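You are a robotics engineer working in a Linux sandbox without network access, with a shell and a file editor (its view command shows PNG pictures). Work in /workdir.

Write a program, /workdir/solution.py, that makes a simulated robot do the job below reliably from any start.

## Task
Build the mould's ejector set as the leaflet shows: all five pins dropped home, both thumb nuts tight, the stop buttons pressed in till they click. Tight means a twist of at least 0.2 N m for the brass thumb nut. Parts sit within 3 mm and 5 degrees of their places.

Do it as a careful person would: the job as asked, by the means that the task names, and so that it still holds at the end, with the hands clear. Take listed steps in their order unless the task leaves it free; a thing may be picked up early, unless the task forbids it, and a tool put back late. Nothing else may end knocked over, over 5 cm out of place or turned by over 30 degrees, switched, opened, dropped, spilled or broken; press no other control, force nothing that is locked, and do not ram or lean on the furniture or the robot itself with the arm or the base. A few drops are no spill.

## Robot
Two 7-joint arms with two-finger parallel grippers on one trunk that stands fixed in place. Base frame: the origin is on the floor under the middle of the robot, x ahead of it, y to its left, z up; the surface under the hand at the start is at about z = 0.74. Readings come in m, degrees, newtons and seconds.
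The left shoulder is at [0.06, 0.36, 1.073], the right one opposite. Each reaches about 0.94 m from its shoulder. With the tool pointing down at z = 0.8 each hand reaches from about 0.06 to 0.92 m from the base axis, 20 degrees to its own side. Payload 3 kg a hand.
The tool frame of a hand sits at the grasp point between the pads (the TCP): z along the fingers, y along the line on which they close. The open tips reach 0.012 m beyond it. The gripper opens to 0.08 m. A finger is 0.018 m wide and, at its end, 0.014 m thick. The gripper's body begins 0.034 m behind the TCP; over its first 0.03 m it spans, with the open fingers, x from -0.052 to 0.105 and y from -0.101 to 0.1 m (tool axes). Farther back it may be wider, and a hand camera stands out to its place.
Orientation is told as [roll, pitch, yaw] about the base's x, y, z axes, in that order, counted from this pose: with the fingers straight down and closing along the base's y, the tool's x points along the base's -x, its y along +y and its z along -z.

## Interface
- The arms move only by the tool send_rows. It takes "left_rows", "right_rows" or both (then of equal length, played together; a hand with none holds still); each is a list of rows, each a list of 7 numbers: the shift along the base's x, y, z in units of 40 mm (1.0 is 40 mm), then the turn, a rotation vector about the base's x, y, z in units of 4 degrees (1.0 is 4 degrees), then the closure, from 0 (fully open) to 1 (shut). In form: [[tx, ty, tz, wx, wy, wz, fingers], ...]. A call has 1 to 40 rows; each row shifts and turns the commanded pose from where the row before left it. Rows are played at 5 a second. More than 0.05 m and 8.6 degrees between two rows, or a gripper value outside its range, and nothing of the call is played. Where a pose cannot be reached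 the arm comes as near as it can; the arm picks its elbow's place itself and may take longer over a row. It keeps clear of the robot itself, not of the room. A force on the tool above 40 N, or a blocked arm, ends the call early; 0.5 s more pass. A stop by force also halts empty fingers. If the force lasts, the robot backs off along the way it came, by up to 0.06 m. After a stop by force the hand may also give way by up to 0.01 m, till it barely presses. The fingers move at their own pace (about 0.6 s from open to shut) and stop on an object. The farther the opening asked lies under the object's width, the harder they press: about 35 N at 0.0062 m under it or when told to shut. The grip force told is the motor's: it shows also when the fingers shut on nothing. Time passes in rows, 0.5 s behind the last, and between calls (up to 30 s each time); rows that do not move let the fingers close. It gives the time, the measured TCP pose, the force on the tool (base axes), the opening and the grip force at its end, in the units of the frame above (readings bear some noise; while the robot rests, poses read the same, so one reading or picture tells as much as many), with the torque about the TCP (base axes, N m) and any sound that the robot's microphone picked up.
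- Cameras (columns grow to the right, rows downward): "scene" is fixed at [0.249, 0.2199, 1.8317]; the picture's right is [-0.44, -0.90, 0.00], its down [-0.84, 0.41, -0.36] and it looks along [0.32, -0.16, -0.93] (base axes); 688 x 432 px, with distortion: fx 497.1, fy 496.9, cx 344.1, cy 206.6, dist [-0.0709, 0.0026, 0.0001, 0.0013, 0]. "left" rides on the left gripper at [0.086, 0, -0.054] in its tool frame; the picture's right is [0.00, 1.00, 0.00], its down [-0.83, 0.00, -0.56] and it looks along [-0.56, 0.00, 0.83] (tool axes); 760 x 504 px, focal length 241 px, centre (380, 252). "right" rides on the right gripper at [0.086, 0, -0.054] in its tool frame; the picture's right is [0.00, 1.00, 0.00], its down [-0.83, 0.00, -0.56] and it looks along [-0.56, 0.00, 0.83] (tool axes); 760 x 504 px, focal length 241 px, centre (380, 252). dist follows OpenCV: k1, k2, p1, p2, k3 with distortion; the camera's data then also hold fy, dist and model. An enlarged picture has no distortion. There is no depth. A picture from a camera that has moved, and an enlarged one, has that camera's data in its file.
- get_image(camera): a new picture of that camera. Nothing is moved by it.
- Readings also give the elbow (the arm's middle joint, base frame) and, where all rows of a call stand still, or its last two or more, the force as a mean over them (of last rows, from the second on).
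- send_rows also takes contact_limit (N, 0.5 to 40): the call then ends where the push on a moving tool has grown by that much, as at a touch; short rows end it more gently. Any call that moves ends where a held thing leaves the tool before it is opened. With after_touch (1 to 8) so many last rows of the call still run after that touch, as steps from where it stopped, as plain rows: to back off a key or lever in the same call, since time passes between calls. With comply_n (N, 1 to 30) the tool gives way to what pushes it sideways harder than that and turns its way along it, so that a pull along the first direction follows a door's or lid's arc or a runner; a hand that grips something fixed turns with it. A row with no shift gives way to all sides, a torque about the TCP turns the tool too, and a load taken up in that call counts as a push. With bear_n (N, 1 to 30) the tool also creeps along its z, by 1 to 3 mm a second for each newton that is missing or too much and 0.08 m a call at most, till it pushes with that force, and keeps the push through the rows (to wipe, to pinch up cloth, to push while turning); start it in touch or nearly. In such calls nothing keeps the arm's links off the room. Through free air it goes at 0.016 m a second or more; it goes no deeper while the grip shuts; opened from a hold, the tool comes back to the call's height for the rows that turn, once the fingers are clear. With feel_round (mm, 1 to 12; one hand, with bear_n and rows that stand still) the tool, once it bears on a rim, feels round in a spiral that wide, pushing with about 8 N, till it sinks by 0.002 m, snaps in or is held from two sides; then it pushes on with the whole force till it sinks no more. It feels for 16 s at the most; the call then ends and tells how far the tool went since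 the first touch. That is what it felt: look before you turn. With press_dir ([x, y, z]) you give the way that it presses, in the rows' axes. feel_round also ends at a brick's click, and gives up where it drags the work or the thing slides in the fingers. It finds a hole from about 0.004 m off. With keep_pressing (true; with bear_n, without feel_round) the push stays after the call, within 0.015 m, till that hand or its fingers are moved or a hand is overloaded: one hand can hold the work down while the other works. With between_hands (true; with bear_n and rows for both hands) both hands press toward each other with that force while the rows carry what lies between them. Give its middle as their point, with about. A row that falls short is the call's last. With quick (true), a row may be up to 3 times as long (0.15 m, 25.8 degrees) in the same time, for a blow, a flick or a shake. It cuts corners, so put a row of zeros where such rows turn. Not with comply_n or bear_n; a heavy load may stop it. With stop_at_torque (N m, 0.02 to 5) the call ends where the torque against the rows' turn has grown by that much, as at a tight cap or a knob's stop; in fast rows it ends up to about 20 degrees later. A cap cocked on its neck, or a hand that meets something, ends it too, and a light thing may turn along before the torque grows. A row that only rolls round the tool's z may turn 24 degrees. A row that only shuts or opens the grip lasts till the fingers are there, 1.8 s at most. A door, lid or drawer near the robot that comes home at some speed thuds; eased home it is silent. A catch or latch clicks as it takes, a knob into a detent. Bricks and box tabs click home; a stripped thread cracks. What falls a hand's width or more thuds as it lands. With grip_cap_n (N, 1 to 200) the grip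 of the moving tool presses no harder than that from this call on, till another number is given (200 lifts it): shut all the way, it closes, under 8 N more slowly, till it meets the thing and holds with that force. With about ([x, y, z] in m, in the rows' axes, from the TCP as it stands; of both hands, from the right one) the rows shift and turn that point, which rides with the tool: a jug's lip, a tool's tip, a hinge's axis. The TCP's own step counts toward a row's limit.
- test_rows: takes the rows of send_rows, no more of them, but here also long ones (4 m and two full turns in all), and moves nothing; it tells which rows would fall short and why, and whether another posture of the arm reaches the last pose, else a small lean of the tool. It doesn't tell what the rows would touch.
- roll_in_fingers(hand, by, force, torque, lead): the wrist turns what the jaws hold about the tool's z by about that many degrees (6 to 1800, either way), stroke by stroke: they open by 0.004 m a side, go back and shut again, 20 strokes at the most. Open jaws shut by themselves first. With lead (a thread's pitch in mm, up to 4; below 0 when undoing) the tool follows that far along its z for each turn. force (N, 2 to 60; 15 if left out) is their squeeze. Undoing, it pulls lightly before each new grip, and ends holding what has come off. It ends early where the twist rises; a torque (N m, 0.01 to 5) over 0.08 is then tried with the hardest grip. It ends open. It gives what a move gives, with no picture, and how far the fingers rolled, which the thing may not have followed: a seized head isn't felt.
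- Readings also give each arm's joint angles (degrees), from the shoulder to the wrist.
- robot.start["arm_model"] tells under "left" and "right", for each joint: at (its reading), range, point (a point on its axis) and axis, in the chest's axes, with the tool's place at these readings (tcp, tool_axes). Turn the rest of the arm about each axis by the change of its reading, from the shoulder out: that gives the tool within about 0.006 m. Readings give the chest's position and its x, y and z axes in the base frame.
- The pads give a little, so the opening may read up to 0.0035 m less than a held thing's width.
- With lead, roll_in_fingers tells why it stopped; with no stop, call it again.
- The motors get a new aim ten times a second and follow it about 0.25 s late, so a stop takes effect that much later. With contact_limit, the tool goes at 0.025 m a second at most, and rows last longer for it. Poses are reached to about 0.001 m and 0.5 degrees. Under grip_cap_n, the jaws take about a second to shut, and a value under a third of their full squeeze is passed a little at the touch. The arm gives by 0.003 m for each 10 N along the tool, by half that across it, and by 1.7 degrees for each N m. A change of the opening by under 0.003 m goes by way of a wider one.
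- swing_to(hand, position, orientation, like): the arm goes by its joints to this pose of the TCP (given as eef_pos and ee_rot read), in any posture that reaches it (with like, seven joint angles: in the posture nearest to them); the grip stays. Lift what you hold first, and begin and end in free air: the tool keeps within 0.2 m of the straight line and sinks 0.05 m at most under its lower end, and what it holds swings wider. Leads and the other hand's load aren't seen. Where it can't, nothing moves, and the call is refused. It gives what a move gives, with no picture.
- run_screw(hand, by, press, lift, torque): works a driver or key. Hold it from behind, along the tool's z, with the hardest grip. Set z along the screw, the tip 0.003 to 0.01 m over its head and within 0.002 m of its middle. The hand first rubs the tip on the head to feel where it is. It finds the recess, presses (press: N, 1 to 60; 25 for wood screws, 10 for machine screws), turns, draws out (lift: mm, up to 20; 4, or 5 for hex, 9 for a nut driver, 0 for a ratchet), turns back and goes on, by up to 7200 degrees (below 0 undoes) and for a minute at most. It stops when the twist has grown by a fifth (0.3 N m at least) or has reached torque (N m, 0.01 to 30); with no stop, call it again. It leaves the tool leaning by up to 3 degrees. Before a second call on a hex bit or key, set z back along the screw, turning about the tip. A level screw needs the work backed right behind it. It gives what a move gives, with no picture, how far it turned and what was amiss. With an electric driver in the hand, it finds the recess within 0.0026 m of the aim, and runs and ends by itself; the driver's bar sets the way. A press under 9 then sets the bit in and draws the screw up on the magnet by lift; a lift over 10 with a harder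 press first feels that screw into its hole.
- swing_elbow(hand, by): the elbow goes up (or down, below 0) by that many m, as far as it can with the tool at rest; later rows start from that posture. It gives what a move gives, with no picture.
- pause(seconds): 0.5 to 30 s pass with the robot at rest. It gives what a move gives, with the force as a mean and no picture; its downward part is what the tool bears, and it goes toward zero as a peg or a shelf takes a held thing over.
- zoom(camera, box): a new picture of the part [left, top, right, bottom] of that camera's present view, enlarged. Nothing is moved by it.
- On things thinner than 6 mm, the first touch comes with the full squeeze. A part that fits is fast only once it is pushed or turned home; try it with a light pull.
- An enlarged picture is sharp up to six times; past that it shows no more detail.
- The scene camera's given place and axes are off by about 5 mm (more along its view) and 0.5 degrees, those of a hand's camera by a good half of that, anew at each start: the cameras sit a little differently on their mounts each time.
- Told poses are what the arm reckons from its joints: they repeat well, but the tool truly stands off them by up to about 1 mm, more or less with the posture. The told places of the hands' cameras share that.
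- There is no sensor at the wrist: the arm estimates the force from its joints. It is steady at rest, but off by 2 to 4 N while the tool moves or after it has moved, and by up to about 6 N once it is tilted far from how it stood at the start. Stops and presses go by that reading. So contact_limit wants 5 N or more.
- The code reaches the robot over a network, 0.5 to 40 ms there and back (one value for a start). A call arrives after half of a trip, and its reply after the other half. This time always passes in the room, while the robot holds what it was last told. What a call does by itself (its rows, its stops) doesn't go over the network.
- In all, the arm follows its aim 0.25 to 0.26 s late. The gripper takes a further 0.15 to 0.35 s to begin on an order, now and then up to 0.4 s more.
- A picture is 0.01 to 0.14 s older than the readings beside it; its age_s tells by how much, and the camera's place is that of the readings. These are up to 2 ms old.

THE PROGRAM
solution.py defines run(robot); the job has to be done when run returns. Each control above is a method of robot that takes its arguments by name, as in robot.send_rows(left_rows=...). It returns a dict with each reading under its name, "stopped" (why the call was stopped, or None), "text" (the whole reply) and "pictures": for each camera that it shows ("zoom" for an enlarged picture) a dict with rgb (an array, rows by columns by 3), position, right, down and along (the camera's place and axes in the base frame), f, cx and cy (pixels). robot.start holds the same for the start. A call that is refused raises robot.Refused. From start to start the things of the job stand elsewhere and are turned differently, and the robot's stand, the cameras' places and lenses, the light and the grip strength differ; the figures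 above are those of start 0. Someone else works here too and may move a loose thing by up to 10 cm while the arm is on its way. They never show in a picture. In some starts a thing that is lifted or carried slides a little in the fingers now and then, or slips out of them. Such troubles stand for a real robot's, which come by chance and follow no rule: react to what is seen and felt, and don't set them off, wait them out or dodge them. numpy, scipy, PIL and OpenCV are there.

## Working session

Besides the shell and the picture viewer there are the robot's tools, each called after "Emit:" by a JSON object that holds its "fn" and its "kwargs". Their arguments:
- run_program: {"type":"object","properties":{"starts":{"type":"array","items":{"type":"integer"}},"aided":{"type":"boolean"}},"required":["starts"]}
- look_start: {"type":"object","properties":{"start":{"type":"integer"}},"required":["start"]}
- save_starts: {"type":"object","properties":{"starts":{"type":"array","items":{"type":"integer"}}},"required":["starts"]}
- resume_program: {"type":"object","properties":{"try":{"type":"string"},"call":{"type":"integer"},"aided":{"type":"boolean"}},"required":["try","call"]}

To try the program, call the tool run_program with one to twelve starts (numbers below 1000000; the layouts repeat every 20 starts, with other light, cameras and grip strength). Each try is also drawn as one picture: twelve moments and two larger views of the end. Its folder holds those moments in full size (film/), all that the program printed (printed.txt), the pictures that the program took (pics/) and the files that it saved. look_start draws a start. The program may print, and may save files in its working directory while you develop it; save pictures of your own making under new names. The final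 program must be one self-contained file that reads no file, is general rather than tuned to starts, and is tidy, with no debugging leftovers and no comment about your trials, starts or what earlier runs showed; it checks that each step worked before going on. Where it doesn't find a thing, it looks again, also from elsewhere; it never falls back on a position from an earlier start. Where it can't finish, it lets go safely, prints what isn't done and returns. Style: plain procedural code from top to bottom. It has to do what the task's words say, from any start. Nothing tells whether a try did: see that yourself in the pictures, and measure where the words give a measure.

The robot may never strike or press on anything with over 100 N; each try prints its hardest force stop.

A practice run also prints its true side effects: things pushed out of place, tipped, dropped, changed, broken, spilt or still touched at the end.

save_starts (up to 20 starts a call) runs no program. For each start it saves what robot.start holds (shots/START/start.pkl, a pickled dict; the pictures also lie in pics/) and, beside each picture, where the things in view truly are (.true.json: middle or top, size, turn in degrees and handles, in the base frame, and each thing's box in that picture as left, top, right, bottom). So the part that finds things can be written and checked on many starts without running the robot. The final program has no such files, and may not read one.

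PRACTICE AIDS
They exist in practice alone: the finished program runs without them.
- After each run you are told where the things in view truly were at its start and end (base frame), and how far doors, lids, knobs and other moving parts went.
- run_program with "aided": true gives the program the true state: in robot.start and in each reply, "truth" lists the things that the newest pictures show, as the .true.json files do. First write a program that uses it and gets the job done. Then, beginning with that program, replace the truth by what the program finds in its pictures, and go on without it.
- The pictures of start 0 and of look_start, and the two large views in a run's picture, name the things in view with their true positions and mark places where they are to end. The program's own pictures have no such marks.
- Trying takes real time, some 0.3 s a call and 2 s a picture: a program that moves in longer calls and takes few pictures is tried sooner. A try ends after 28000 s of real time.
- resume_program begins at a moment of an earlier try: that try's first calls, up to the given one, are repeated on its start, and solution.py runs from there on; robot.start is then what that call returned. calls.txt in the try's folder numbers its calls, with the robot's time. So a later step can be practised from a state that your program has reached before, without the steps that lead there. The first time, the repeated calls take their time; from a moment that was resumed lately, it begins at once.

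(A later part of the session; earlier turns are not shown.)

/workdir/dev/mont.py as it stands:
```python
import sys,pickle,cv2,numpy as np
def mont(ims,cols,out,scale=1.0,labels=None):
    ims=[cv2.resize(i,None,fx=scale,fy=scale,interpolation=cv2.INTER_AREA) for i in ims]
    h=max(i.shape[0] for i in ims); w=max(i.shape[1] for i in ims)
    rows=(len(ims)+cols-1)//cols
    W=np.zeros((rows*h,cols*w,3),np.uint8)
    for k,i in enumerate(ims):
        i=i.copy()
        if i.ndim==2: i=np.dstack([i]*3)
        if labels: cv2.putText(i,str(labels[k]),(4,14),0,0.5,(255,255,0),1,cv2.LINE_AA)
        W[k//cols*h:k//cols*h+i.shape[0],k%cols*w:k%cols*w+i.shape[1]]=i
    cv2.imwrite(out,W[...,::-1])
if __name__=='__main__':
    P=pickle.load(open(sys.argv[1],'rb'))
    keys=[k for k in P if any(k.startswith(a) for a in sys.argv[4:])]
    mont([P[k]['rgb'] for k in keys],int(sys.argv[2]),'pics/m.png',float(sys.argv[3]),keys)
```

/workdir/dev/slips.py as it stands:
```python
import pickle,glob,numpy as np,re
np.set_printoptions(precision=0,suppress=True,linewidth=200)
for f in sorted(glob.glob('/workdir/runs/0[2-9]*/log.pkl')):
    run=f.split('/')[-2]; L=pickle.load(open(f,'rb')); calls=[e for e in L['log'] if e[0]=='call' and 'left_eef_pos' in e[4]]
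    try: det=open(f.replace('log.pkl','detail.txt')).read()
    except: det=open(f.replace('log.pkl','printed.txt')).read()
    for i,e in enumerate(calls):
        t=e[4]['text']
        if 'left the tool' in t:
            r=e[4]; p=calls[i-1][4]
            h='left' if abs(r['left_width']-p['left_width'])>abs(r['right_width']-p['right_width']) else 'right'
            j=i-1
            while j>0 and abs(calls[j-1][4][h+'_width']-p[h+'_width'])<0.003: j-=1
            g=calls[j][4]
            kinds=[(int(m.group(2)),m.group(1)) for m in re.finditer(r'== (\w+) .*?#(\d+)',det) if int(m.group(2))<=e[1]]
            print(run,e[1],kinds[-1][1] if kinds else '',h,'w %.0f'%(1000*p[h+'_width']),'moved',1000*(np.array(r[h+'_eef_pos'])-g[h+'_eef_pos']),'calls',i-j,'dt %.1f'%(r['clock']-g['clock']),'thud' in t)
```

```bash
cd /workdir && sed -n 1,290p src/d_work.py
```

```text
# ---------------------------------------------------------------- getting to know the table

def survey():
    """Looks the table over from above with both hands, from further places while something is missing."""
    views = []
    stations = [("left", 520, 120), ("left", 560, 420), ("right", 440, -100), ("right", 560, -420),
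                ("right", 650, -200), ("right", 380, -380), ("left", 670, 380), ("left", 380, 300), ("left", 600, 100)]
    for number, (hand, x, y) in enumerate(stations):
        if number >= 4 and all(len(loose(kind)) >= wanted(kind) for kind in FREE_STANDING):
            break
        pose = np.array([0, 0, 0, 0, 20, 0], float)
        pose[:3] = (x, y, TABLE + (480 if number < 4 else 420)) - apply(tool_of(pose), CAMERA_AT)
        head_for(hand, pose)
        views.append(look(hand))
        if number == 3:
            world["things"]["leaflet"] = [find_leaflet(views)[0]]
        for kinds in (FREE_STANDING[:2], FREE_STANDING[2:]):
            for view in views if number == 3 else views[-1:] if number > 3 else []:
                notice(view, kinds)
    if not loose("core"):
        raise Trouble("the core plate is not to be seen")


def over(hand, point, z, yaw=None, turns=(0, 25, -25, 50, -50, 80, -80, 115, -115, 150, -150)):
    """A pose with the tool straight down over a point and the camera seeing it, as near to a yaw as there is room."""
    yaw = pose_now(hand)[3] if yaw is None else yaw
    inward = np.array([60, 360 * SIDE[hand]]) - point[:2]
    blocks, best, least = obstacles(), None, np.inf
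    for back, turn in itertools.product((0, 25, -25, 50, -50, 90, -90), turns):
        tool = tool_of([*(point[:2] + back * inward / np.linalg.norm(inward)), z, yaw + turn, 0, 0])
        cost = abs(turn) / 10 + abs(back) / 4
        if cost < least:
            cost += pose_cost(hand, tool, hand_points(80), blocks) + 20 * (not unhidden(apply(tool, CAMERA_AT), point, blocks).all())
        if cost < least:
            best, least = pose_of(hand, tool), cost
    return best


def look_down(hand, point, z, yaw=None, half=170):
    """A view from over a point of all within some distance of it, or None if the hand cannot get there."""
    spot = over(hand, point, z, yaw)
    if spot is None or not head_for(hand, spot):
        return None
    return look(hand, apply(frame(*point[:2], TABLE + 30, spot[3]), corners((-0.85 * half, -1.1 * half, 0), (0.75 * half, 1.1 * half, 0))))


def hand_for(point):
    """The hand at work, unless the point is well on the other one's side."""
    return world["busy"] if SIDE[world["busy"]] * point[1] > -120 else HANDS[int(point[1] < 0)]


def calibrate(hand):
    """Works out how a hand's camera truly sits, from the core plate's holes seen from several sides."""
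    holes = np.array([(x, y, CORE_TOP - TABLE) for x, y in PIN_HOLES + [(0, 0)]], float)
    sightings, used = [], 0
    for turn, rise, ahead, aside in ((0, 200, 0, 90), (-85, 100, 50, -60), (10, 95, -20, -70), (95, 150, 30, 70),
                                     (40, 150, 0, 0), (-50, 170, 20, 50), (80, 120, 0, -50)):
        core = world["things"]["core"][0]
        yaw = middle_yaw(hand, core[:3, 3]) + turn * SIDE[hand]
        pose = over(hand, apply(frame(*core[:2, 3], CORE_TOP + 60, yaw), (ahead, aside, 0)), CORE_TOP + rise, yaw, (0, 15, -15, 30, -30))
        if used >= 4 or pose is None or not head_for(hand, pose):
            continue
        view = look(hand, around("core", core, -25))
        found = find_core(view) or find_core(look(hand))
        if not found:
            continue
        if distance(found[0][:, 3], core[:, 3]) > 20:
            sightings, used = [], 0
        core = world["things"]["core"][0] = turned_like(found[0], core)
        seen = [(view, hole, hole_pixel(view, apply(core, hole))) for hole in holes]
        seen = [sighting for sighting in seen if sighting[2] is not None]
        sightings += seen
        used += len(seen) >= 4
    if used < 3:
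        raise Trouble("the %s camera could not see the core plate's holes" % hand)

    def misses(values):
        found = [0.015 * values[:3], 0.2 * values[3:6]]
        for view, hole, pixel in sightings:
            point = apply(frame(values[6], values[7], TABLE, values[8]), hole)
            seen = project(camera_view(view["raw"], view["tool"], values[:6]), point)
            found.append((seen - pixel) * np.linalg.norm(point - view["at"]) / view["f"])
        return np.concatenate(found)

    solved = least_squares(misses, np.r_[np.zeros(6), core[:2, 3], heading(core)], loss="soft_l1", f_scale=0.2)
    world["correction"][hand] = solved.x[:6]
    world["things"]["core"] = [frame(*solved.x[6:8], TABLE, solved.x[8])]
    return solved


def search(kind):
    """Looks for a missing part: round where it was last known, then all over the table."""
    last, known = world["lost_at"], len(loose(kind))
    grid = sorted(itertools.product((330, 540, 750), range(-540, 541, 180)), key=lambda place: distance(place, last))
    for number, (x, y) in enumerate([last[:2], last[:2], *grid]):
        hand = hand_for((x, y))
        world["closure"][hand] = 0.0
        view = look_down(hand, np.array([x, y, CORE_TOP + 70]), TABLE + 280, middle_yaw(hand, (x, y)) + (-70, 70)[number % 2], 230)
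        if view:
            notice(view)
            for pose in examine(view, kind):
                remember(kind, pose)
        if len(loose(kind)) > known:
            return


# ---------------------------------------------------------------- planning how to take a part

def tip_depth(pitch):
    """How far the fingertips reach under the grasp point."""
    return 12 * np.cos(np.radians(pitch)) + 9 * abs(np.sin(np.radians(pitch)))


def grasps(kind, rest):
    """Ways to hold a part in one of its rests: its handling, the tool's pose in its frame, and a cost."""
    handling, found = HANDLING[kind], []
    pitches = (0,) if kind in RACK_SLOTS else (0, 12, -12, 24, -24) + (36, 48) * (kind in ROUND)
    shifts = {"green": (0, 8, -8, 16, -16), "rail": (0, 10, -10)}.get(kind, (0,))
    for pitch, shift in itertools.product(pitches, shifts) if rest == 0 else []:
        tool = tool_of([shift, 0, handling["height"] - 12 + tip_depth(pitch), 90 if kind == "red" else 0, pitch, 0])
        found.append(dict(handling, tool=tool, cost=0.4 * abs(pitch) * (kind == "nut") + 0.6 * abs(shift)))
    for its_rest, along, height, yaw, pitch, width, drop in FALLEN.get(kind, []):
        if its_rest == rest:
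            tool = inverse(resting(kind, rest, 0, 0, 0, 0)) @ tool_of([along, 0, height + tip_depth(pitch), yaw, pitch, 0])
            found.append(dict(handling, tool=tool, cost=0, width=width, wide=width + 18, loose=width + 12, drop=drop))
    return found


def ranked(hand, poses, tool, opening, blocks):
    """Those poses of a part at which the hand can hold it by a grasp, cheapest first, as (cost, pose)."""
    yaw, options = pose_now(hand)[3], []
    for pose in poses:
        cost = pose_cost(hand, pose @ tool, hand_points(opening), blocks)
        if cost < np.inf:
            options.append((cost + abs(pose_of(hand, pose @ tool)[3] - yaw) / 40, pose))
    return sorted(options, key=lambda option: option[0])


def first_in_reach(hand, poses, tool, opening, blocks):
    """The cheapest of those poses that the robot, too, says it can reach."""
    for _, pose in ranked(hand, poses, tool, opening, blocks)[:8]:
        if in_reach(hand, pose @ tool):
            return pose
        world["failed"].append((hand, pose @ tool))
    raise Mishap("the %s hand cannot reach there" % hand)


def plan(kind, pose, goals, seated, blocks):
    """The cheapest way to bring a part to one of some goals, in the set or on the table; None if there is none."""
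    best = {"cost": np.inf}
    for hand, grasp in itertools.product(HANDS, grasps(kind, rest_of(kind, pose))):
        cost = grasp["cost"] + 2 * (hand != world["busy"]) + max(-SIDE[hand] * pose[1, 3], 0) / 40
        if cost >= best["cost"] or (seated and grasp["drop"] is None):
            continue
        taking = ranked(hand, twins(kind, pose), grasp["tool"], grasp["wide"], blocks)
        ends = [frame(0, 0, grasp["drop"] if seated else 0) @ goal for goal in goals]
        giving = ranked(hand, ends, grasp["tool"], grasp["loose"], blocks) if taking else []
        if giving and cost + taking[0][0] + giving[0][0] < best["cost"]:
            best = dict(grasp, cost=cost + taking[0][0] + giving[0][0], hand=hand, kind=kind, pose=pose,
                        yaw=pose_of(hand, taking[0][1] @ grasp["tool"])[3], goals=None if seated else goals)
    return best if best["cost"] < np.inf else None


def open_ground(kind, pose, blocks):
    """Up to two places on the table that have much room round them and are not far from a part."""
    grid = np.stack(np.meshgrid(np.arange(420, 751, 15), np.arange(-450, 451, 15), [TABLE + 1]), -1)[:, :, 0]
    room = np.min([beyond(grid, block) for block in blocks[1:]], axis=0) - SIZE[kind][0] / 2
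    score = np.where(room > 10, np.minimum(room, 100) - np.linalg.norm(grid - pose[:3, 3], axis=2) / 12, -99)
    return [grid[i, j, :2] for i, j in sorted(peaks(score, -98, 13), key=lambda top: -score[tuple(top)])[:2]]


def way_for(kind, pose, goal=None, but=()):
    """A plan to build a part in; failing that, to stand it up or out in the open; else None."""
    blocks = obstacles([(kind, pose), *but])
    way = None if goal is None else plan(kind, pose, twins(kind, goal), True, blocks)
    for rest in (0, len(RESTS[kind]) - 1, rest_of(kind, pose)) if kind not in PINS else ():
        if way is None:
            stands = [resting(kind, rest, x, y, TABLE, yaw) for x, y in open_ground(kind, pose, blocks) for yaw in range(0, 360, 20)]
            stands += [stand @ about_middle(kind, 0, 0, SIZE[kind][2] / 2, 180) for stand in stands if rest]
            way = plan(kind, pose, stands, False, blocks)
    return way


def shut_in(rail, steps):
    """Whether a loose rail could no longer be taken once these steps are done."""
    blocks = obstacles(movables(), [(kind, seat(place)) for kind, place in steps])
    return not any(ranked(hand, twins("rail", rail), grasp["tool"], grasp["wide"], blocks)
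                   for hand in HANDS for grasp in grasps("rail", rest_of("rail", rail)))


def way_to_make_room(kind, pose, goal):
    """A plan to move away a loose part that hems this one in."""
    for name, other in movables():
        if 15 < distance(other[:, 3], pose[:, 3]) < 250 and way_for(kind, pose, goal, but=[(name, other)]):
            way = way_for(name, other)
            if way:
                return way
    raise Trouble("there is no room to take the %s" % kind)


# ---------------------------------------------------------------- taking a part

def inspect(kind, pose, way):
    """Looks down on a part and what stands round it; returns its exact pose."""
    point = np.r_[middle_of(kind, pose)[:2], summit(kind, pose)]
    hand = way["hand"] if way else hand_for(point)
    world["closure"][hand] = 1 - HANDLING[kind]["wide"] / 80
    view = look_down(hand, point, max(TABLE + 215, point[2] + 110), way["yaw"] if way else None)
    if view is None:
        world["failed"].append((hand, tool_now(hand)))
        forget(kind, pose)
        world["lost_at"] = point
        raise Mishap("the %s hand found no place to look at the %s from" % (hand, kind))
    slot = slot_under(kind, pose)
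    notice(view)
    if slot:
        rack = refine(view, "rack", world["things"]["rack"][0], 6)
        if rack is not None:
            world["things"]["rack"] = [rack]
        pose = in_slot(kind, slot)
    return confirm(view, kind, pose, 8 if kind not in RACK_SLOTS else 4)


def centred(grip, kind):
    """A part's pose in the tool's frame once the pads have pushed it to the middle and squared it."""
    across = grip[1, :3]
    across = across * ((1, 1, 0) if kind in ROUND and abs(across[2]) < 0.7 else abs(across) == abs(across).max())
    square = np.eye(4)
    square[:3, :3] = Rotation.from_rotvec(np.cross(grip[:3, :3] @ across, (0, 1, 0))).as_matrix()
    middle = middle_of(kind, grip)
    return frame(middle[0], 0, middle[2]) @ square @ frame(*-middle) @ grip


def take(way):
    """Grips a part as planned and lifts it."""
    hand, kind, pose = way["hand"], way["kind"], way["pose"]
    blocks, top = obstacles(but=[(kind, pose)]), summit(kind, pose)
    pose = first_in_reach(hand, twins(kind, pose), way["tool"], way["wide"], blocks)
    world["closure"][hand] = 1 - way["wide"] / 80
    travel(hand, raised(pose_of(hand, pose @ way["tool"]), top + 30))
    view = look(hand, around(kind, pose, 10))
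    if unhidden(view["at"], [*middle_of(kind, pose)[:2], top], blocks).all():
        pose = confirm(view, kind, way["pose"], 3) @ inverse(way["pose"]) @ pose
    target = pose_of(hand, pose @ way["tool"])
    glide(hand, raised(target, top + 18))
    settle(hand, raised(target, top + 18), within=0.6)
    touched = not glide(hand, target, step=5, contact_limit=8)
    if pose_now(hand)[2] < target[2] + 2.5:
        if touched:
            glide(hand, raised(pose_now(hand), pose_now(hand)[2] + 1))
        set_opening(hand, 0)
    if not -4 < opening_now(hand) - way["width"] < 2:
        world["failed"].append((hand, tool_of(target)))
        set_opening(hand, way["wide"])
        glide(hand, raised(pose_now(hand), top + 40))
        raise Mishap("the fingers did not get hold of the %s" % kind)
    forget(kind, way["pose"])
    world["held"] = dict(way, pose=pose, width=opening_now(hand), grip=centred(inverse(tool_now(hand)) @ pose, kind))
    glide(hand, raised(pose_now(hand), pose_now(hand)[2] + (48 if kind in PINS else 25)), step=12)


def fetch(kind, goal):
    """Finds a part of this kind and takes it to be built in; says whether it holds it, or only had to move something."""
    if len(loose(kind)) < wanted(kind):
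        search(kind)
    if not loose(kind):
        raise Trouble("no %s is to be seen" % kind)
    options = [(way_for(kind, pose, goal), pose) for pose in loose(kind)]
    options.sort(key=lambda option: np.inf if option[0] is None else option[0]["cost"])
    if kind == "rail":  # a rail in the set could shut the other one in
        options.sort(key=lambda option: (not shut_in(option[1], STEPS[:-2]), not shut_in(option[1], STEPS)))
    pose = inspect(kind, options[0][1], options[0][0])
    way = way_for(kind, pose, goal) or way_to_make_room(kind, pose, goal)
    take(way)
    if way["goals"]:
        set_down(way["goals"])
    return not way["goals"]


# ---------------------------------------------------------------- putting a part down or in

def measure_grip():
    """Sees how a plate or a rail lies in the fingers now; it may have slid. Round parts find their way by feel."""
    held = world["held"]
    kind, tool = held["kind"], tool_now(held["hand"])
    if kind not in ROUND:
        view = look(held["hand"], around(kind, tool @ held["grip"], 6), past_load=False)
        seen, share = fit(view, kind, tool @ held["grip"], (7, 0.5, 7, 0.3, 7, 0.3), about=tool)
        if share > 0.4:
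            held["grip"] = inverse(tool) @ seen
```

```bash
cd /workdir && sed -n 290,570p src/d_work.py; cat src/z_dev.py; cat dev/mk.py dev/xs.py dev/x_slip.py
```

```text
            held["grip"] = inverse(tool) @ seen


def holding_at(pose, rise):
    """The pose of the hand that has the held part this far over a pose."""
    return pose_of(world["held"]["hand"], frame(0, 0, rise) @ pose @ inverse(world["held"]["grip"]))


def lower(goal, high, low):
    """Lowers the held part from one height over a goal to another, feeling round for the way in where it is stopped."""
    held = world["held"]
    hand, start, end = held["hand"], holding_at(goal, high), holding_at(goal, low)[2]
    glide(hand, start)
    settle(hand, start, held["grip"][:3, 3])
    for feels in range(3):
        if feels:
            stay(hand, 3, bear_n=8, feel_round=4, press_dir=[0, 0, -1])
        if pose_now(hand)[2] > end + held["slack"] or not feels:
            glide(hand, raised(pose_now(hand), end - 3 * (low < 10)), step=4, contact_limit=8)
        print("   short", round(pose_now(hand)[2] - end, 1), bool(world["reading"]["stopped"]), world["reading"][hand + "_contact_force"])
        if pose_now(hand)[2] < end + held["slack"]:
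            return True
    return False


def let_go(hand, opening, top=TABLE):
    """Opens the fingers and raises them clear of what they held."""
    world["held"] = None
    set_opening(hand, opening)
    glide(hand, raised(pose_now(hand), max(pose_now(hand)[2] + 40, top + 25)), step=12)


def set_down(goals):
    """Stands the held part in one of these poses, on the table or in the pin block."""
    held = world["held"]
    hand, kind = held["hand"], held["kind"]
    goal = first_in_reach(hand, goals, inverse(held["grip"]), held["loose"], obstacles())
    high = clear_of_all(hand, holding_at(goal, 15))[2] - holding_at(goal, 0)[2]
    travel(hand, holding_at(goal, high))
    measure_grip()
    lower(goal, high, 0)
    let_go(hand, held["loose"], summit(kind, goal))
    remember(kind, goal)


def put_back():
    """Returns a part that is still in the hand to where it came from, or at least down onto what is under it."""
    held = world["held"]
    try:
        set_down([held["pose"]] + twins(held["kind"], held["pose"]))
    except Mishap:
        if world["held"]:
            world["held"], world["lost_at"] = None, pose_now(held["hand"])[:3]
            glide(held["hand"], raised(pose_now(held["hand"]), TABLE), step=5, contact_limit=8)
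            let_go(held["hand"], held["loose"])


def aim(hand, kind, place):
    """Measures the set from where the hand is; returns the seat at a place, or None if the set does not show there."""
    guide = HANDLING[kind]["guide"]
    goal, pose = seat(place), seat((0, 0, {"core": TABLE, "red": RED_TOP - 12, "green": RED_TOP}[guide]))
    close_up = apply(frame(*goal[:2, 3], pose[2, 3] + SIZE[guide][2], heading(goal)), corners((-45, -45, 0), (45, 45, 0)))
    seen, share = fit(look(hand, around(guide, pose, 8) if guide == "core" or kind == "green" else close_up), guide, pose, (4, 4, 1.2, 1.5, 0, 0))
    return seen @ inverse(pose) @ goal if share > 0.35 else None


def locate_set(hand):
    """Looks for the core plate anew, in case it has been moved."""
    core = world["things"]["core"][0]
    view = look_down(hand, apply(core, (0, 0, 160)), CORE_TOP + 220, half=220)
    fits = [fit(view, "core", pose, (3, 3, 0, 2, 0, 0)) for pose in (hunt(view, "core", 0, TABLE) if view else [])]
    seen, share = max(fits + [(core, 0.5)], key=lambda option: option[1])
    world["things"]["core"] = [turned_like(seen, core)]


def insert(place):
    """Brings the held part over its seat and lowers it till it is in; returns the seat as measured."""
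    held = world["held"]
    hand, kind, high = held["hand"], held["kind"], held["entry"] + 8
    lifted = frame(0, 0, held["drop"])
    turn = inverse(lifted @ seat(place)) @ first_in_reach(hand, twins(kind, lifted @ seat(place)), inverse(held["grip"]), held["loose"], obstacles())
    spot = holding_at(seat(place) @ turn, high + 4)
    if kind not in ROUND:  # a long part would hide the set from right over it
        tool = tool_of(spot)
        outward = tool[:2, 3] - seat((0, 0, 0))[:2, 3] if kind == "rail" else (200, 0) - tool[:2, 3]
        aside = (-55, 0, 0) if kind == "red" else (-30, (45 if kind == "rail" else 75) * np.sign(tool[:2, 1] @ outward), 0)
        spot = clear_of_all(hand, raised(pose_of(hand, tool @ frame(*aside)), spot[2] + 35))
    for _ in range(2):
        head_for(hand, spot)
        goal = aim(hand, kind, place)
        if goal is None:
            locate_set(hand)
            goal = seat(place)
        if abs(pose_now(hand) - holding_at(goal @ turn, high)).max() > 9:
            travel(hand, holding_at(goal @ turn, high + 4))
        measure_grip()
        if lower(goal @ turn, high, held["drop"]):
            return goal
        glide(hand, raised(pose_now(hand), holding_at(goal @ turn, high + 4)[2]), step=12)
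    raise Mishap("the %s does not go in" % kind)


# ---------------------------------------------------------------- tightening, pressing and checking

def sweep(hand, point):
    """The lowest and highest yaw between which the open hand can turn freely over a point."""
    points, blocks, middle = hand_points(36), obstacles(), middle_yaw(hand, point)
    yaws = middle + np.arange(-132, 133, 12)
    free = [gaps(apply(tool_of([*point, yaw, 0, 0]), points), blocks).min() > 1 for yaw in yaws]
    runs = [list(group) for is_free, group in itertools.groupby(zip(yaws, free), lambda pair: pair[1]) if is_free]
    if not runs:
        raise Trouble("there is no room to turn the nut")
    longest = max(runs, key=len)
    return longest[0][0], longest[-1][0]


def twist_rows(angle, step, closure):
    """Rows that turn the hand about its own axis; shut on a nut, it sinks with the thread."""
    count = int(np.ceil(abs(angle) / step + 1e-6))
    return [[0, 0, (angle / 360 if closure == 1 else 0) / 40 / count, 0, 0, angle / 4 / count, closure]] * count


def resisting_twist(hand):
    """Turns the nut on in small steps; returns the greatest twist that it bore, in N m."""
    readings = []
    for opening, steps in ((36, 4), (0, 12)):
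        set_opening(hand, opening)
        for _ in range(steps):
            play(hand, twist_rows(-3, 1.6, world["closure"][hand]))
            readings.append(world["reading"][hand + "_ft_torque"][2])
    print("   twist", np.array(readings))
    return max(readings[4:]) - np.mean(readings[:4])


def tighten(hand, goal):
    """Runs the nut that the hand holds on its stud down, stroke by stroke, and turns it tight."""
    world["held"] = None
    low, high = sweep(hand, apply(goal, (0, 0, 22)))
    turned, due = 0.0, False
    if abs(pose_now(hand)[4]) > 3:
        let_go(hand, 36)
        travel(hand, np.array([*apply(goal, (0, 0, 45)), high, 0, 0]))
    elif pose_now(hand)[3] > low + 20:
        turned = pose_now(hand)[3] - low
        play(hand, twist_rows(-turned, 12, 1), stop_at_torque=0.4)
    while turned < 2 * NUT_TURN:
        world["closure"][hand] = closure = 1 - 36 / 80
        play(hand, [[0] * 6 + [closure]] * 2 + twist_rows(high - pose_now(hand)[3], 23, closure))
        start = np.array([*apply(goal, (0, 0, 16 + max(NUT_TURN - turned, 0) / 360)), high, 0, 0])
        if abs(pose_now(hand) - start).max() > 1.2:
            glide(hand, start, step=8)
            settle(hand, start, within=0.6)
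        tight = due and resisting_twist(hand) >= 0.2
        set_opening(hand, 0)
        if opening_now(hand) < 15:
            world["lost_at"] = goal[:3, 3]
            let_go(hand, 36)
            raise Mishap("the nut is not on its stud")
        left = pose_now(hand)[3] - low
        if tight:
            play(hand, twist_rows(-left, 8, 1))
            return
        play(hand, twist_rows(-(left if due else min(left, NUT_TURN + 25 - turned)), 23, 1), stop_at_torque=0.4)
        turned += high - pose_now(hand)[3]
        due = turned > NUT_TURN
    raise Trouble("the nut does not come tight")


def clicked():
    return world["heard"][-1:] in (["snap"], ["click"])


def press(hand):
    """Presses on the button under the hand, harder and harder, till it clicks."""
    for force in (14, 22, 32):
        if not clicked():
            stay(hand, 8, bear_n=force)


def push_home(hand, kind, place):
    """Pushes a part down with the fingertips; astride the post, if it is a spring."""
    opening, top = 13 * (kind == "spring"), apply(seat(place), (0, 0, SIZE[kind][2] + 15))
    poses = [frame(*top, yaw) for yaw in range(0, 360, 10)]
    pose = pose_of(hand, first_in_reach(hand, poses, DOWN, opening, obstacles(also=[(kind, seat(place))])) @ DOWN)
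    glide(hand, raised(pose_now(hand), top[2] + 70))
    set_opening(hand, opening)
    travel(hand, raised(pose, top[2] + 70))
    glide(hand, raised(pose, top[2] - 5), step=5, contact_limit=10)
    if kind == "button" and pose_now(hand)[2] < top[2] + 4:
        press(hand)
    glide(hand, raised(pose_now(hand), top[2] + 50), step=12)
    set_opening(hand, 40)


def sits_right(hand, kind, place):
    """Whether the hand's camera shows a part down in its place."""
    goal = seat(place)
    view = look(hand, around(kind, goal, 15))
    if kind == "spring":
        fits = [fit_outline(view, kind, goal, outline, [0, 1, 2]) for outline in patches(view, kind)]
        print("   twist check", kind, [((seen - goal)[:3, 3], round(misfit, 2)) for seen, misfit in fits])
        return any(misfit < 0.8 and abs(seen - goal)[:3, 3].max() < 4 for seen, misfit in fits)
    seen, share = fit(view, kind, goal, (3, 3, 0, 0 if kind in ROUND else 1, 0, 0))
    print("   twist check", kind, (seen - goal)[:3, 3], round(share, 2), has_colour(view, kind, seen))
    return share > 0.35 and distance(seen[:, 3], goal[:, 3]) < 2.5 and has_colour(view, kind, seen)


def check(hand, kind, place):
    """Makes sure that a part is home, with a push if need be. A part that has got away is a mishap."""
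    if (kind != "button" or clicked()) and sits_right(hand, kind, place):
        return
    print("CHECK FAILED", kind)
    if kind != "nut":
        push_home(hand, kind, place)
    known = loose(kind)
    view = look_down(hand, apply(seat(place), (0, 0, 100)), CORE_TOP + 190)
    for pose in examine(view, kind) if view else []:
        if not any(same_place(kind, pose, other) for other in known) and np.linalg.norm(middle_of(kind, pose) - middle_of(kind, seat(place))) > 6:
            remember(kind, pose)
            raise Mishap("the %s is not in its place" % kind)


# ---------------------------------------------------------------- the job

def build(kind, place):
    """One step of the leaflet, tried again after each mishap."""
    for _ in range(12):
        try:
            if kind == "red" and any(shut_in(rail, STEPS[:-2]) for rail in loose("rail")):
                fetch("rail", None)
                continue
            if not fetch(kind, seat(place)):
                continue
            held, world["heard"] = world["held"], []
            goal = insert(place)
            if kind == "nut":
                tighten(held["hand"], goal)
            if kind == "button":
                press(held["hand"])
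            let_go(held["hand"], held["loose"])
            check(held["hand"], kind, place)
            world["built"].append((kind, place))
            return
        except Mishap as mishap:
            print("Trying again:", mishap)
            if world["held"]:
                put_back()
    raise Trouble("the %s could not be put in" % kind)


def start(robot):
    world.clear()
    world.update(robot=robot, reading=robot.start, held=None, busy="right", built=[], balance={}, heard=[], failed=[],
                 lost_at=np.array([540.0, 0.0, TABLE]), things={kind: [] for kind in SIZE},
                 racked={kind: list(slots) for kind, slots in RACK_SLOTS.items()},
                 closure={hand: 0.0 for hand in HANDS}, correction={hand: np.zeros(6) for hand in HANDS})


def run(robot):
    start(robot)
    try:
        survey()
        for hand in HANDS:
            calibrate(hand)
        for kind, place in STEPS:
            build(kind, place)
    except (Trouble, robot.Refused) as trouble:
        if world["held"]:
            put_back()
        print("Stopped: %s. Not built in: %s." % (trouble, ", ".join(step[0] for step in STEPS if step not in world["built"])))
    park(world["busy"])


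# ================= development harness
import pickle as _pk, time as _time, traceback as _tb, copy as _copy
np.set_printoptions(precision=2, suppress=True, linewidth=170)
import builtins as _bi
_F = open("detail.txt", "w")
def print(*a, **k):
    _bi.print(*a, **k, file=_F, flush=True)
    t = " ".join(map(str, a))
    if not t.startswith(("    fit", "      #", "   got", "   short", "==", "survey", "calibrate", "   twist")) and t: _bi.print(("#%d " % _L["n"] + t)[:1500 if "Traceback" in t else 170])
_L = {"n": 0, "log": [], "snap": {}}
class _Robot:
    def __init__(s, r): s.r = r; s.start = r.start; s.Refused = r.Refused
    def __getattr__(s, name):
        def call(**k):
            _L["n"] += 1
            t0 = _time.time()
            out = getattr(s.r, name)(**k)
            _L.setdefault("wall", []).append((_L["n"], name, t0, _time.time(), out.get("clock")))
            extra = [l for l in out["text"].split("\n") if not l.startswith(("left", "right", "chest", "clock")) and l.strip()]
            if name in ("send_rows", "roll_in_fingers") and extra and not (len(extra) == 1 and "contact_limit" in k and "as much as was asked" in extra[0]):
                print("      #%d" % _L["n"], name, " | ".join(extra)[:260])
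            _L["log"].append(("call", _L["n"], name, {a: b for a, b in k.items() if "rows" not in a}, {a: b for a, b in out.items() if a not in ("pictures", "arm_model")}))
            return out
        return call
_develop = develop
def develop(hand, picture, tool, opening):
    v = _develop(hand, picture, tool, opening); v["n"] = _L["n"]
    _L["log"].append(("view", _L["n"], hand, {k: x for k, x in picture.items() if k != "rgb"}, tool, opening, world["correction"][hand].copy(), world["balance"][hand]))
    return v
_fit = fit
def fit(view, kind, pose, spans, about=None):
    t = _time.process_time(); out, share = _fit(view, kind, pose, spans, about)
    A = frame(*pose[:3, 3]) if about is None else about
    D = inverse(A) @ out @ inverse(pose) @ A
    if kind != "hole":
        print("    fit #%d %s%s" % (view["n"], kind, "" if about is None else " held"), D[:3, 3], Rotation.from_matrix(D[:3, :3]).as_euler("xyz", degrees=True), "share %.2f" % share, out[:3, 3].round(1), "%.1fs" % (_time.process_time() - t))
    _L["log"].append(("fit", view["n"], kind, pose, spans, about, (), out, share))
    return out, share
_calibrate = calibrate
def calibrate(hand):
    s = _calibrate(hand); print("calibrate", hand, s.x, "rms %.2f" % np.sqrt((s.fun[6:] ** 2).mean()), len(s.fun[6:]) // 2); return s
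_survey = survey
def survey(*a, **k):
    _survey(*a, **k); print("survey #%d" % _L["n"], {k: [(*p[:2, 3].round().astype(int).tolist(), round(heading(p))) for p in v] for k, v in world["things"].items() if v})
_build = build
def build(kind, place):
    _L["snap"][_L["n"]] = _copy.deepcopy({k: v for k, v in world.items() if k not in ("robot", "reading")})
    print("== %s %s  #%d t=%.0f" % (kind, place, _L["n"], world["reading"]["clock"])); return _build(kind, place)
_take = take
def take(way):
    print("   got plan #%d" % _L["n"], way["kind"], way["hand"], "rest", rest_of(way["kind"], way["pose"]), middle_of(way["kind"], way["pose"]).round(), "cost %.0f" % way["cost"], "aside" if way["goals"] else "")
    _take(way); print("   got #%d" % _L["n"], way["hand"], pose_now(way["hand"]).round(1), "w %.1f" % opening_now(way["hand"]))
_refine = refine
def refine(view, kind, pose, reach):
    out = _refine(view, kind, pose, reach)
    if kind == "spring" or out is None: print("    fit #%d refine" % view["n"], kind, None if out is None else (out - pose)[:3, 3])
    return out
_examine = examine
def examine(view, kind):
    out = _examine(view, kind); print("    fit #%d examine" % view["n"], kind, [(rest_of(kind, p), middle_of(kind, p).round(), abs(p[2, :3]).max().round(3)) for p in out]); return out
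_search = search
def search(kind):
    _L["snap"][_L["n"]] = _copy.deepcopy({k: v for k, v in world.items() if k not in ("robot", "reading")})
    print("   search #%d" % _L["n"], kind, world["lost_at"].round()); _search(kind); print("   found #%d" % _L["n"], [(rest_of(kind, p), middle_of(kind, p).round()) for p in loose(kind)])
_run = run
_RESUME = None
def run(robot):
    global start, survey, calibrate, STEPS
    if _RESUME:
        _start, _s, _c = start, survey, calibrate
        def start(r):
            _start(r); world.update(_pk.loads(_RESUME[1])); _L["n"] = _RESUME[0]
        def survey(*a, **k):
            globals()["survey"] = _s
        def calibrate(h): pass
        STEPS = [s for s in STEPS if s not in _pk.loads(_RESUME[1])["built"]]
    try:
        _run(_Robot(robot))
    except Exception:
        print(_tb.format_exc())
    finally:
        _pk.dump(_L, open("log.pkl", "wb"))
    print("calls", _L["n"], "cpu %.0f" % _time.process_time(), "built", len(world["built"]))
    print(("." * 99 + "\n") * 0, end="")
"""mk.py [final | RUN CALL]: writes solution.py from src/"""
import glob,sys,pickle
fs=sorted(glob.glob('/workdir/src/[a-y]_*.py'))
s=''.join(open(f).read() for f in fs)
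if sys.argv[1:]!=['final']:
    z=open('/workdir/src/z_dev.py').read()
    if len(sys.argv)>2:
        L=pickle.load(open(f'/workdir/runs/{sys.argv[1]}/log.pkl','rb')); n=int(sys.argv[2])
        z=z.replace('_RESUME = None','_RESUME = (%d, %r)'%(n,pickle.dumps(L['snap'][n])))
    s+=z
open('/workdir/solution.py','w').write(s)
compile(s,'solution.py','exec')
"""xs.py SEED kinds...: appends the slip experiment to solution.py"""
import sys
s=open('/workdir/dev/x_slip.py').read().replace('__SEED__',sys.argv[1]).replace('__KINDS__',repr(tuple(sys.argv[2:])))
open('/workdir/solution.py','a').write(s)

# ---- experiment: each part is let fall once on its way
_KINDS = __KINDS__
STEPS = [s for s in STEPS if s[0] in _KINDS]
_X = {"armed": None, "done": set(), "step": None}
_take2, _play, _build2, _check = take, play, build, check
def take(way):
    _take2(way)
    if _X["step"] not in _X["done"] and way["kind"] == _X["step"][0] and not way["goals"]:
        rng = _X.setdefault("rng", np.random.default_rng(int(abs(world["things"]["core"][0][0, 3]) * 100) + __SEED__))
        _X["done"].add(_X["step"]); _X["armed"] = int(rng.integers(1, 10))
def play(hand, rows, **options):
    if _X["armed"] is not None and world["held"]:
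        if _X["armed"] >= len(rows) - 1 and pose_now(hand)[2] < 860:
            _X["armed"] = 0
        k = min(_X["armed"], len(rows) - 1); _X["armed"] = None
        held, world["held"] = world["held"], None; before = tool_now(hand)[:3, 3]
        c = max(1 - (held["width"] + 16) / 80, 0)
        _play(hand, rows[:k] + [r[:6] + [c] for r in rows[k:k + 4]], **options); world["closure"][hand] = c
        world["lost_at"] = (tool_now(hand)[:3, 3] + before) / 2
        print("DROP", held["kind"], before.round(), tool_now(hand)[:3, 3].round())
        raise Mishap("dropped")
    return _play(hand, rows, **options)
def tighten(hand, goal): pass
def check(hand, kind, place):
    if kind != "nut": _check(hand, kind, place)
def build(kind, place):
    _X["step"] = (kind, place)
    if _X.get("skip") and kind != "rail": return
    try:
        _build2(kind, place)
    except Trouble as t:
        print("TROUBLE", t)
        if world["held"]: put_back()
        _X["skip"] = _X.get("skip") or kind in ("spring", "red", "green")
        STEPS.remove((kind, place)); STEPS.insert(0, None and 0 or ("leaflet", (0, 0, 0)))
```

```bash
cd /workdir && cat dev/t12.py dev/t10.py dev/t11.py; cat runs/030_start49/printed.txt | head -40
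```

```text
import pickle,glob,numpy as np
snaps=pickle.load(open('/workdir/dev/layouts.pkl','rb'))
T=[];F=[]
for f in sorted(glob.glob('/workdir/runs/0[23]*/log.pkl')):
    run=f.split('/')[-2]
    if run<'027': continue
    s=int(run.split('start')[1])%20; L=pickle.load(open(f,'rb')); true=snaps[s]['things']['rack'][0]
    for e in L['log']:
        if e[0]=='fit' and e[2]=='rack' and e[4][0]==18:
            d=np.linalg.norm((e[7]-true)[:2,3]); (T if d<9 else F).append((round(float(e[8]),2),run,e[1],round(d),round(np.linalg.norm((e[3]-true)[:2,3]))))
print(len(T),sorted(T)[:14]); print(len(F),sorted(F)[::-1][:30])
"""replays the surveys of logged runs and compares with the true layout"""
import sys,types,time; sys.path.insert(0,'/workdir/dev')
from show import *
from lay import things
from multiprocessing import Pool
KEY={'die':'spring','bra':'nut','red':'red','gre':'green','spa':'rail','mou':'core'}
def one(run):
    s=int(run.split('start')[1])%20; L=load(run)
    if not L.get('snap'): return
    start(types.SimpleNamespace(start={}))
    n1=min(L['snap']); ns=[e[1] for e in L['log'] if e[0]=='call' and e[2]=='get_image' and e[1]<n1][:4]
    views=[getview(run,L,n) for n in ns]
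    world['things']['leaflet']=L['snap'][n1]['things']['leaflet']
    for kinds in (FREE_STANDING[:2],FREE_STANDING[2:]):
        for v in views: notice(v,kinds)
    T=[(KEY[t['name'][:3]],1000*np.array(t['centre'][:2])) for t in things(s) if t['name'][:3] in KEY]
    out=[]
    for k in KEY.values():
        if len(world['things'][k])<wanted(k): out.append('short of '+k)
        tk=[c for kk,c in T if kk==k]
        if len(tk)==wanted(k):
            for v in views:
                for p in (find(v,k) if k!='core' else []):
                    if min(distance(p[:,3],c) for c in tk)>25: out.append('phantom %s %s'%(k,p[:2,3].round()))
    return run,out
if __name__=='__main__':
    runs=[r.split('/')[-1] for r in sorted(glob.glob(sys.argv[1]))]
    with Pool(6) as p:
        R=[r for r in p.map(one,runs) if r]
    print(len(R),'runs')
    for r,o in R:
        if o: print(r,o)
"""feasibility for parts moved at random by up to 100 mm (mode m) or dropped on the way (mode d)"""
import sys; sys.path.insert(0,'/workdir/dev')
from t5 import *
import copy,collections
from multiprocessing import Pool
snaps=pickle.load(open('/workdir/dev/layouts.pkl','rb'))
def case(a):
    kind,n,rest,mode,s,k=a; rng=np.random.default_rng(s*100+k)
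    layout(s); world['things']=copy.deepcopy(snaps[s]['things']); world['built']=STEPS[:n]
    for kk,_ in STEPS[:n]: world['things'][kk]=[]; world['racked'][kk]=[]
    p0=world['things'][kind].pop(k%len(world['things'][kind])); core=world['things']['core'][0]
    for _ in range(200):
        if mode=='m': a=rng.uniform(0,6.28); c=p0[:2,3]+rng.uniform(50,100)*np.array([np.cos(a),np.sin(a)]); yaw=heading(p0)+rng.uniform(-20,20)
        else: c=p0[:2,3]+(core[:2,3]-p0[:2,3])*rng.uniform(0,.9)+rng.normal(0,25,2); yaw=rng.uniform(0,360)
        p=resting(kind,rest,*c,TABLE,yaw)
        if gaps(apply(p,box_points(*bounds(kind),8)),obstacles()[1:]).min()>(5 if mode=='m' else 1): break
    seq=[]; remember(kind,p); gap=gaps(apply(p,box_points(*bounds(kind),8)),obstacles([(kind,p)])[1:]).min()
    for it in range(5):
        try: w=way_for(kind,p,seat(STEPS[n][1])) or way_to_make_room(kind,p,seat(STEPS[n][1]))
        except Trouble: seq.append('X'); break
        if not w['goals']: seq.append('in'); break
        goal=ranked(w['hand'],w['goals'],w['tool'],w['loose'],obstacles([(w['kind'],w['pose'])]))[0][1]
        mine=w['kind']==kind and same_place(kind,w['pose'],p)
        forget(w['kind'],w['pose']); remember(w['kind'],goal)
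        if mine: p=goal
        seq.append('r%d'%rest_of(kind,goal) if mine else 'other')
    return ' '.join(seq),(s,k,round(gap),tuple(np.round(c).astype(int).tolist()))
if __name__=='__main__':
  with Pool(2) as P:
    for spec in sys.argv[2:]:
        kind,rest,mode=spec.split(':'); n=[s[0] for s in STEPS].index(kind); t0=time.time()
        R=P.map(case,[(kind,n,int(rest),mode,s,k) for s in sorted(snaps) for k in range(int(sys.argv[1]))])
        print(spec,collections.Counter(r[0] for r in R).most_common(),'%.0fs'%(time.time()-t0)); print('    ',[r[1] for r in R if 'X' in r[0]],flush=True)
#102    search #102 pin [540.   0. 740.]
#133    found #133 [(0, array([ 535., -347.,  790.])), (0, array([ 554., -249.,  790.])), (0, array([ 545., -298.,  790.])), (0, array([ 564., -200.,  790.]))]
#172 Trying again: the pin does not go in
#186 Trying again: the pin is not where it was
#186    search #186 pin [ 530. -339.  790.]
#233    found #233 [(0, array([ 554., -247.,  790.])), (0, array([ 544., -296.,  790.])), (0, array([ 564., -198.,  790.]))]
#256    search #256 pin [ 530. -339.  790.]
#282    found #282 [(0, array([ 550., -245.,  790.])), (0, array([ 554., -247.,  790.])), (0, array([ 564., -198.,  790.]))]
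#323    search #323 pin [ 530. -339.  790.]
#370    found #370 []
#370 Stopped: no pin is to be seen. Not built in: pin, sprue, green, nut, nut, button, button, rail, rail.
#371 calls 371 cpu 70 built 6
```

```bash
cd /workdir && cat dev/ex.py dev/raw.py; ls runs | tail -40; ls shots | head -50; ls runs/030_start49
```

```text
import sys; sys.path.insert(0,'/workdir/dev')
from t3 import *
ims=[]
for a in sys.argv[1:]:
    run,n,kind=a.split(':'); n=int(n); run=run.replace('s','_start'); L=load(run); setworld(L,min(k for k in L['snap'] if k>=n) if run<'024' else n); v=getview(run,L,n)
    im=v['raw']['rgb'].copy()
    if kind in PAINTED:
        for o in patches(v,kind): cv2.polylines(im,[o.astype(np.int32)],True,(255,255,0),1)
    for p in examine(v,kind):
        draw(im,v,kind,p,(0,255,255),1.5); print(a,middle_of(kind,p),None if kind in PAINTED else fit(v,kind,p,(1,1,0,.5,0,0))[1])
    ims.append(im)
mont(ims,2,'/workdir/pics/m.png',0.75,sys.argv[1:])
import sys; sys.path.insert(0,'/workdir/dev')
import glob,pickle,cv2,numpy as np
from mont import mont
ims=[];names=[]
for a in sys.argv[3:]:
    run,n=a.split(':'); n=int(n); run=run if '_' in run else run.replace('s','_start')
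    L=pickle.load(open(f'/workdir/runs/{run}/log.pkl','rb'))
    fs=sorted((f for f in glob.glob(f'/workdir/runs/{run}/pics/*.png') if not f.split('/')[-1].startswith('000_')),key=lambda f:int(f.split('/')[-1].split('_')[0]))
    order=[e[1] for e in L['log'] if e[0]=='call' and e[2] in('zoom','get_image')]
    ims.append(cv2.imread(fs[len(fs)-len(order)+order.index(n)])[...,::-1].copy()); names.append(a)
mont(ims,int(sys.argv[1]),'/workdir/pics/m.png',float(sys.argv[2]),names)
027_start25
027_start28
027_start29
027_start30
027_start31
027_start32
027_start33
027_start58
028_start0
028_start1
028_start2
028_start3
028_start4
028_start5
028_start6
028_start7
028_start8
028_start9
029_start10
029_start11
029_start12
029_start13
029_start14
029_start15
029_start16
029_start2
029_start5
029_start9
030_start35
030_start40
030_start41
030_start42
030_start43
030_start44
030_start45
030_start46
030_start47
030_start48
030_start49
030_start57
0
1
10
11
12
13
14
15
16
17
18
19
2
3
4
5
6
7
8
9
calls.txt
detail.txt
film
film.png
log.pkl
pics
printed.txt
solution.py
```

```bash
cd /workdir && grep -h -A3 "DROP \(nut\|button\)" runs/02[89]*/printed.txt | cut -c1-200 | head -80; echo; grep -H "slipped" runs/0*/printed.txt | cut -c1-150; python3 dev/slips.py | tail -40
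```

```text
#193 DROP nut [661.  19. 782.] [529.  78. 907.]
#193 Trying again: dropped
#193    search #193 nut [595.  48. 845.]
#199    found #199 [(0, array([ 410., -198.,  748.])), (0, array([544.,  71., 874.]))]
#236 DROP nut [552.  68. 908.] [483. 107. 907.]
#236 Trying again: dropped
#236    search #236 nut [518.  88. 907.]
#238    found #238 [(0, array([500.,  99., 874.]))]
--
#179 DROP nut [ 488. -370.  781.] [ 505. -164.  892.]
#179 Trying again: dropped
#179    search #179 nut [ 496. -267.  836.]
#181    found #181 [(0, array([632., -93., 748.])), (0, array([ 433., -333.,  748.]))]
#215 DROP nut [632. -92. 784.] [464. -18. 919.]
#215 Trying again: dropped
#215    search #215 nut [548. -55. 852.]
#217    found #217 [(0, array([500., -67., 820.])), (0, array([530., -33., 874.]))]
--
#188 DROP nut [ 307. -316.  782.] [ 472. -138.  902.]
#188 Trying again: dropped
#188    search #188 nut [ 390. -227.  842.]
#191    found #191 [(0, array([ 649., -299.,  748.])), (0, array([ 404., -208.,  748.]))]
--
#183 DROP nut [545.  24. 782.] [452. -11. 885.]
#183 Trying again: dropped
#183    search #183 nut [498.   6. 834.]
#185    found #185 [(0, array([ 387., -210.,  748.])), (0, array([545.,  26., 748.]))]
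#219 DROP nut [ 387. -212.  782.] [301. -13. 907.]
#219 Trying again: dropped
#219    search #219 nut [ 344. -112.  845.]
#221    found #221 [(0, array([309., -34., 874.]))]

runs/019_start2/printed.txt:Trying again: the spring slipped out of the fingers
runs/019_start2/printed.txt:Trying again: the green slipped out of the fingers
runs/019_start2/printed.txt:Trying again: the nut slipped out of the fingers
runs/019_start2/printed.txt:Trying again: the nut slipped out of the fingers
runs/019_start3/printed.txt:Trying again: the rail slipped out of the fingers
runs/021_start5/printed.txt:#38    SLIP #38 the spring slipped out of the fingers [ 404. -286.  768.    0.   -0.   -0.] [ 404. -286.  793.    0.   -0.
runs/021_start5/printed.txt:#41 Trying again: the spring slipped out of the fingers
runs/024_start26/printed.txt:#75    SLIP #75 the red slipped out of the fingers [542. 160. 794. -89.   0.  -0.] [491. -31. 942. -99.   0.  -0.]
runs/024_start26/printed.txt:#78 Trying again: the red slipped out of the fingers
runs/024_start32/printed.txt:#78    SLIP #78 the red slipped out of the fingers [690. 191. 794. -87.   0.   0.] [690. 189. 942. -87.   0.  -0.]
runs/024_start32/printed.txt:#81 Trying again: the red slipped out of the fingers
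runs/024_start36/printed.txt:#37    SLIP #37 the spring slipped out of the fingers [ 620. -343.  793.   10.   -0.    0.] [ 563. -142.  907.   11.   -0
runs/024_start36/printed.txt:#40 Trying again: the spring slipped out of the fingers
runs/025_start22/printed.txt:#201    SLIP #201 the spring slipped out of the fingers [ 529. -459.  793.    0.    0.    0.] [ 607. -226.  905.    2.   
runs/025_start22/printed.txt:#204 Trying again: the spring slipped out of the fingers
runs/025_start34/printed.txt:#591    SLIP #591 the rail slipped out of the fingers [309. 511. 803.  50.  12.   0.] [309. 512. 827.  50.  12.   0.]
runs/025_start34/printed.txt:#594 Trying again: the rail slipped out of the fingers
runs/025_start39/printed.txt:#615    SLIP #615 the rail slipped out of the fingers [654. 471. 826.  15.  -0.   0.] [580.  87. 899. -37.  -0.   0.]
runs/025_start39/printed.txt:#618 Trying again: the rail slipped out of the fingers
runs/025_start39/printed.txt:#636    SLIP #636 the rail slipped out of the fingers [607. 232. 801. -18.  -0.  -0.] [608. 233. 826. -18.  -0.  -0.]
runs/025_start39/printed.txt:#639 Trying again: the rail slipped out of the fingers
runs/026_start33/printed.txt:#84 Trying again: the red slipped out of the fingers
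runs/027_start30/printed.txt:#438 Trying again: the rail slipped out of the fingers
runs/028_start5/printed.txt:#320 Trying again: the rail slipped out of the fingers
runs/029_start10/printed.txt:#39 Trying again: the spring slipped out of the fingers
runs/029_start13/printed.txt:#120 Trying again: the rail slipped out of the fingers
runs/029_start13/printed.txt:#132 Trying again: the rail slipped out of the fingers
runs/029_start5/printed.txt:#57 Trying again: the spring slipped out of the fingers
runs/030_start41/printed.txt:#56 Trying again: the spring slipped out of the fingers
runs/030_start42/printed.txt:#367 Trying again: the button slipped out of the fingers
runs/030_start45/printed.txt:#434 Trying again: the rail slipped out of the fingers
runs/030_start57/printed.txt:#235 Trying again: the nut slipped out of the fingers
021_start12 380 nut right w 24 moved [-0. -0. 62.] calls 3 dt 5.0 False
024_start26 75 red left w 60 moved [ -51. -191.  173.] calls 2 dt 4.5 True
024_start32 78 red left w 60 moved [  0.  -1. 173.] calls 2 dt 3.2 False
024_start36 37 spring right w 18 moved [-58. 200. 139.] calls 2 dt 4.5 False
025_start22 201 spring right w 18 moved [ 79. 233. 137.] calls 2 dt 4.7 True
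025_start39 615 rail left w 18 moved [ -74. -384.   99.] calls 2 dt 5.1 True
026_start33 84 red left w 60 moved [ 20. -23. 136.] calls 2 dt 3.2 False
029_start13 120 rail left w 18 moved [   7. -209.  174.] calls 2 dt 4.6 True
030_start42 367 button right w 15 moved [ 35. 215. 102.] calls 2 dt 6.0 True
030_start45 434 rail left w 18 moved [ -98. -157.  160.] calls 2 dt 4.2 True
030_start57 235 nut right w 24 moved [ -6. 119. 102.] calls 2 dt 3.5 False
```

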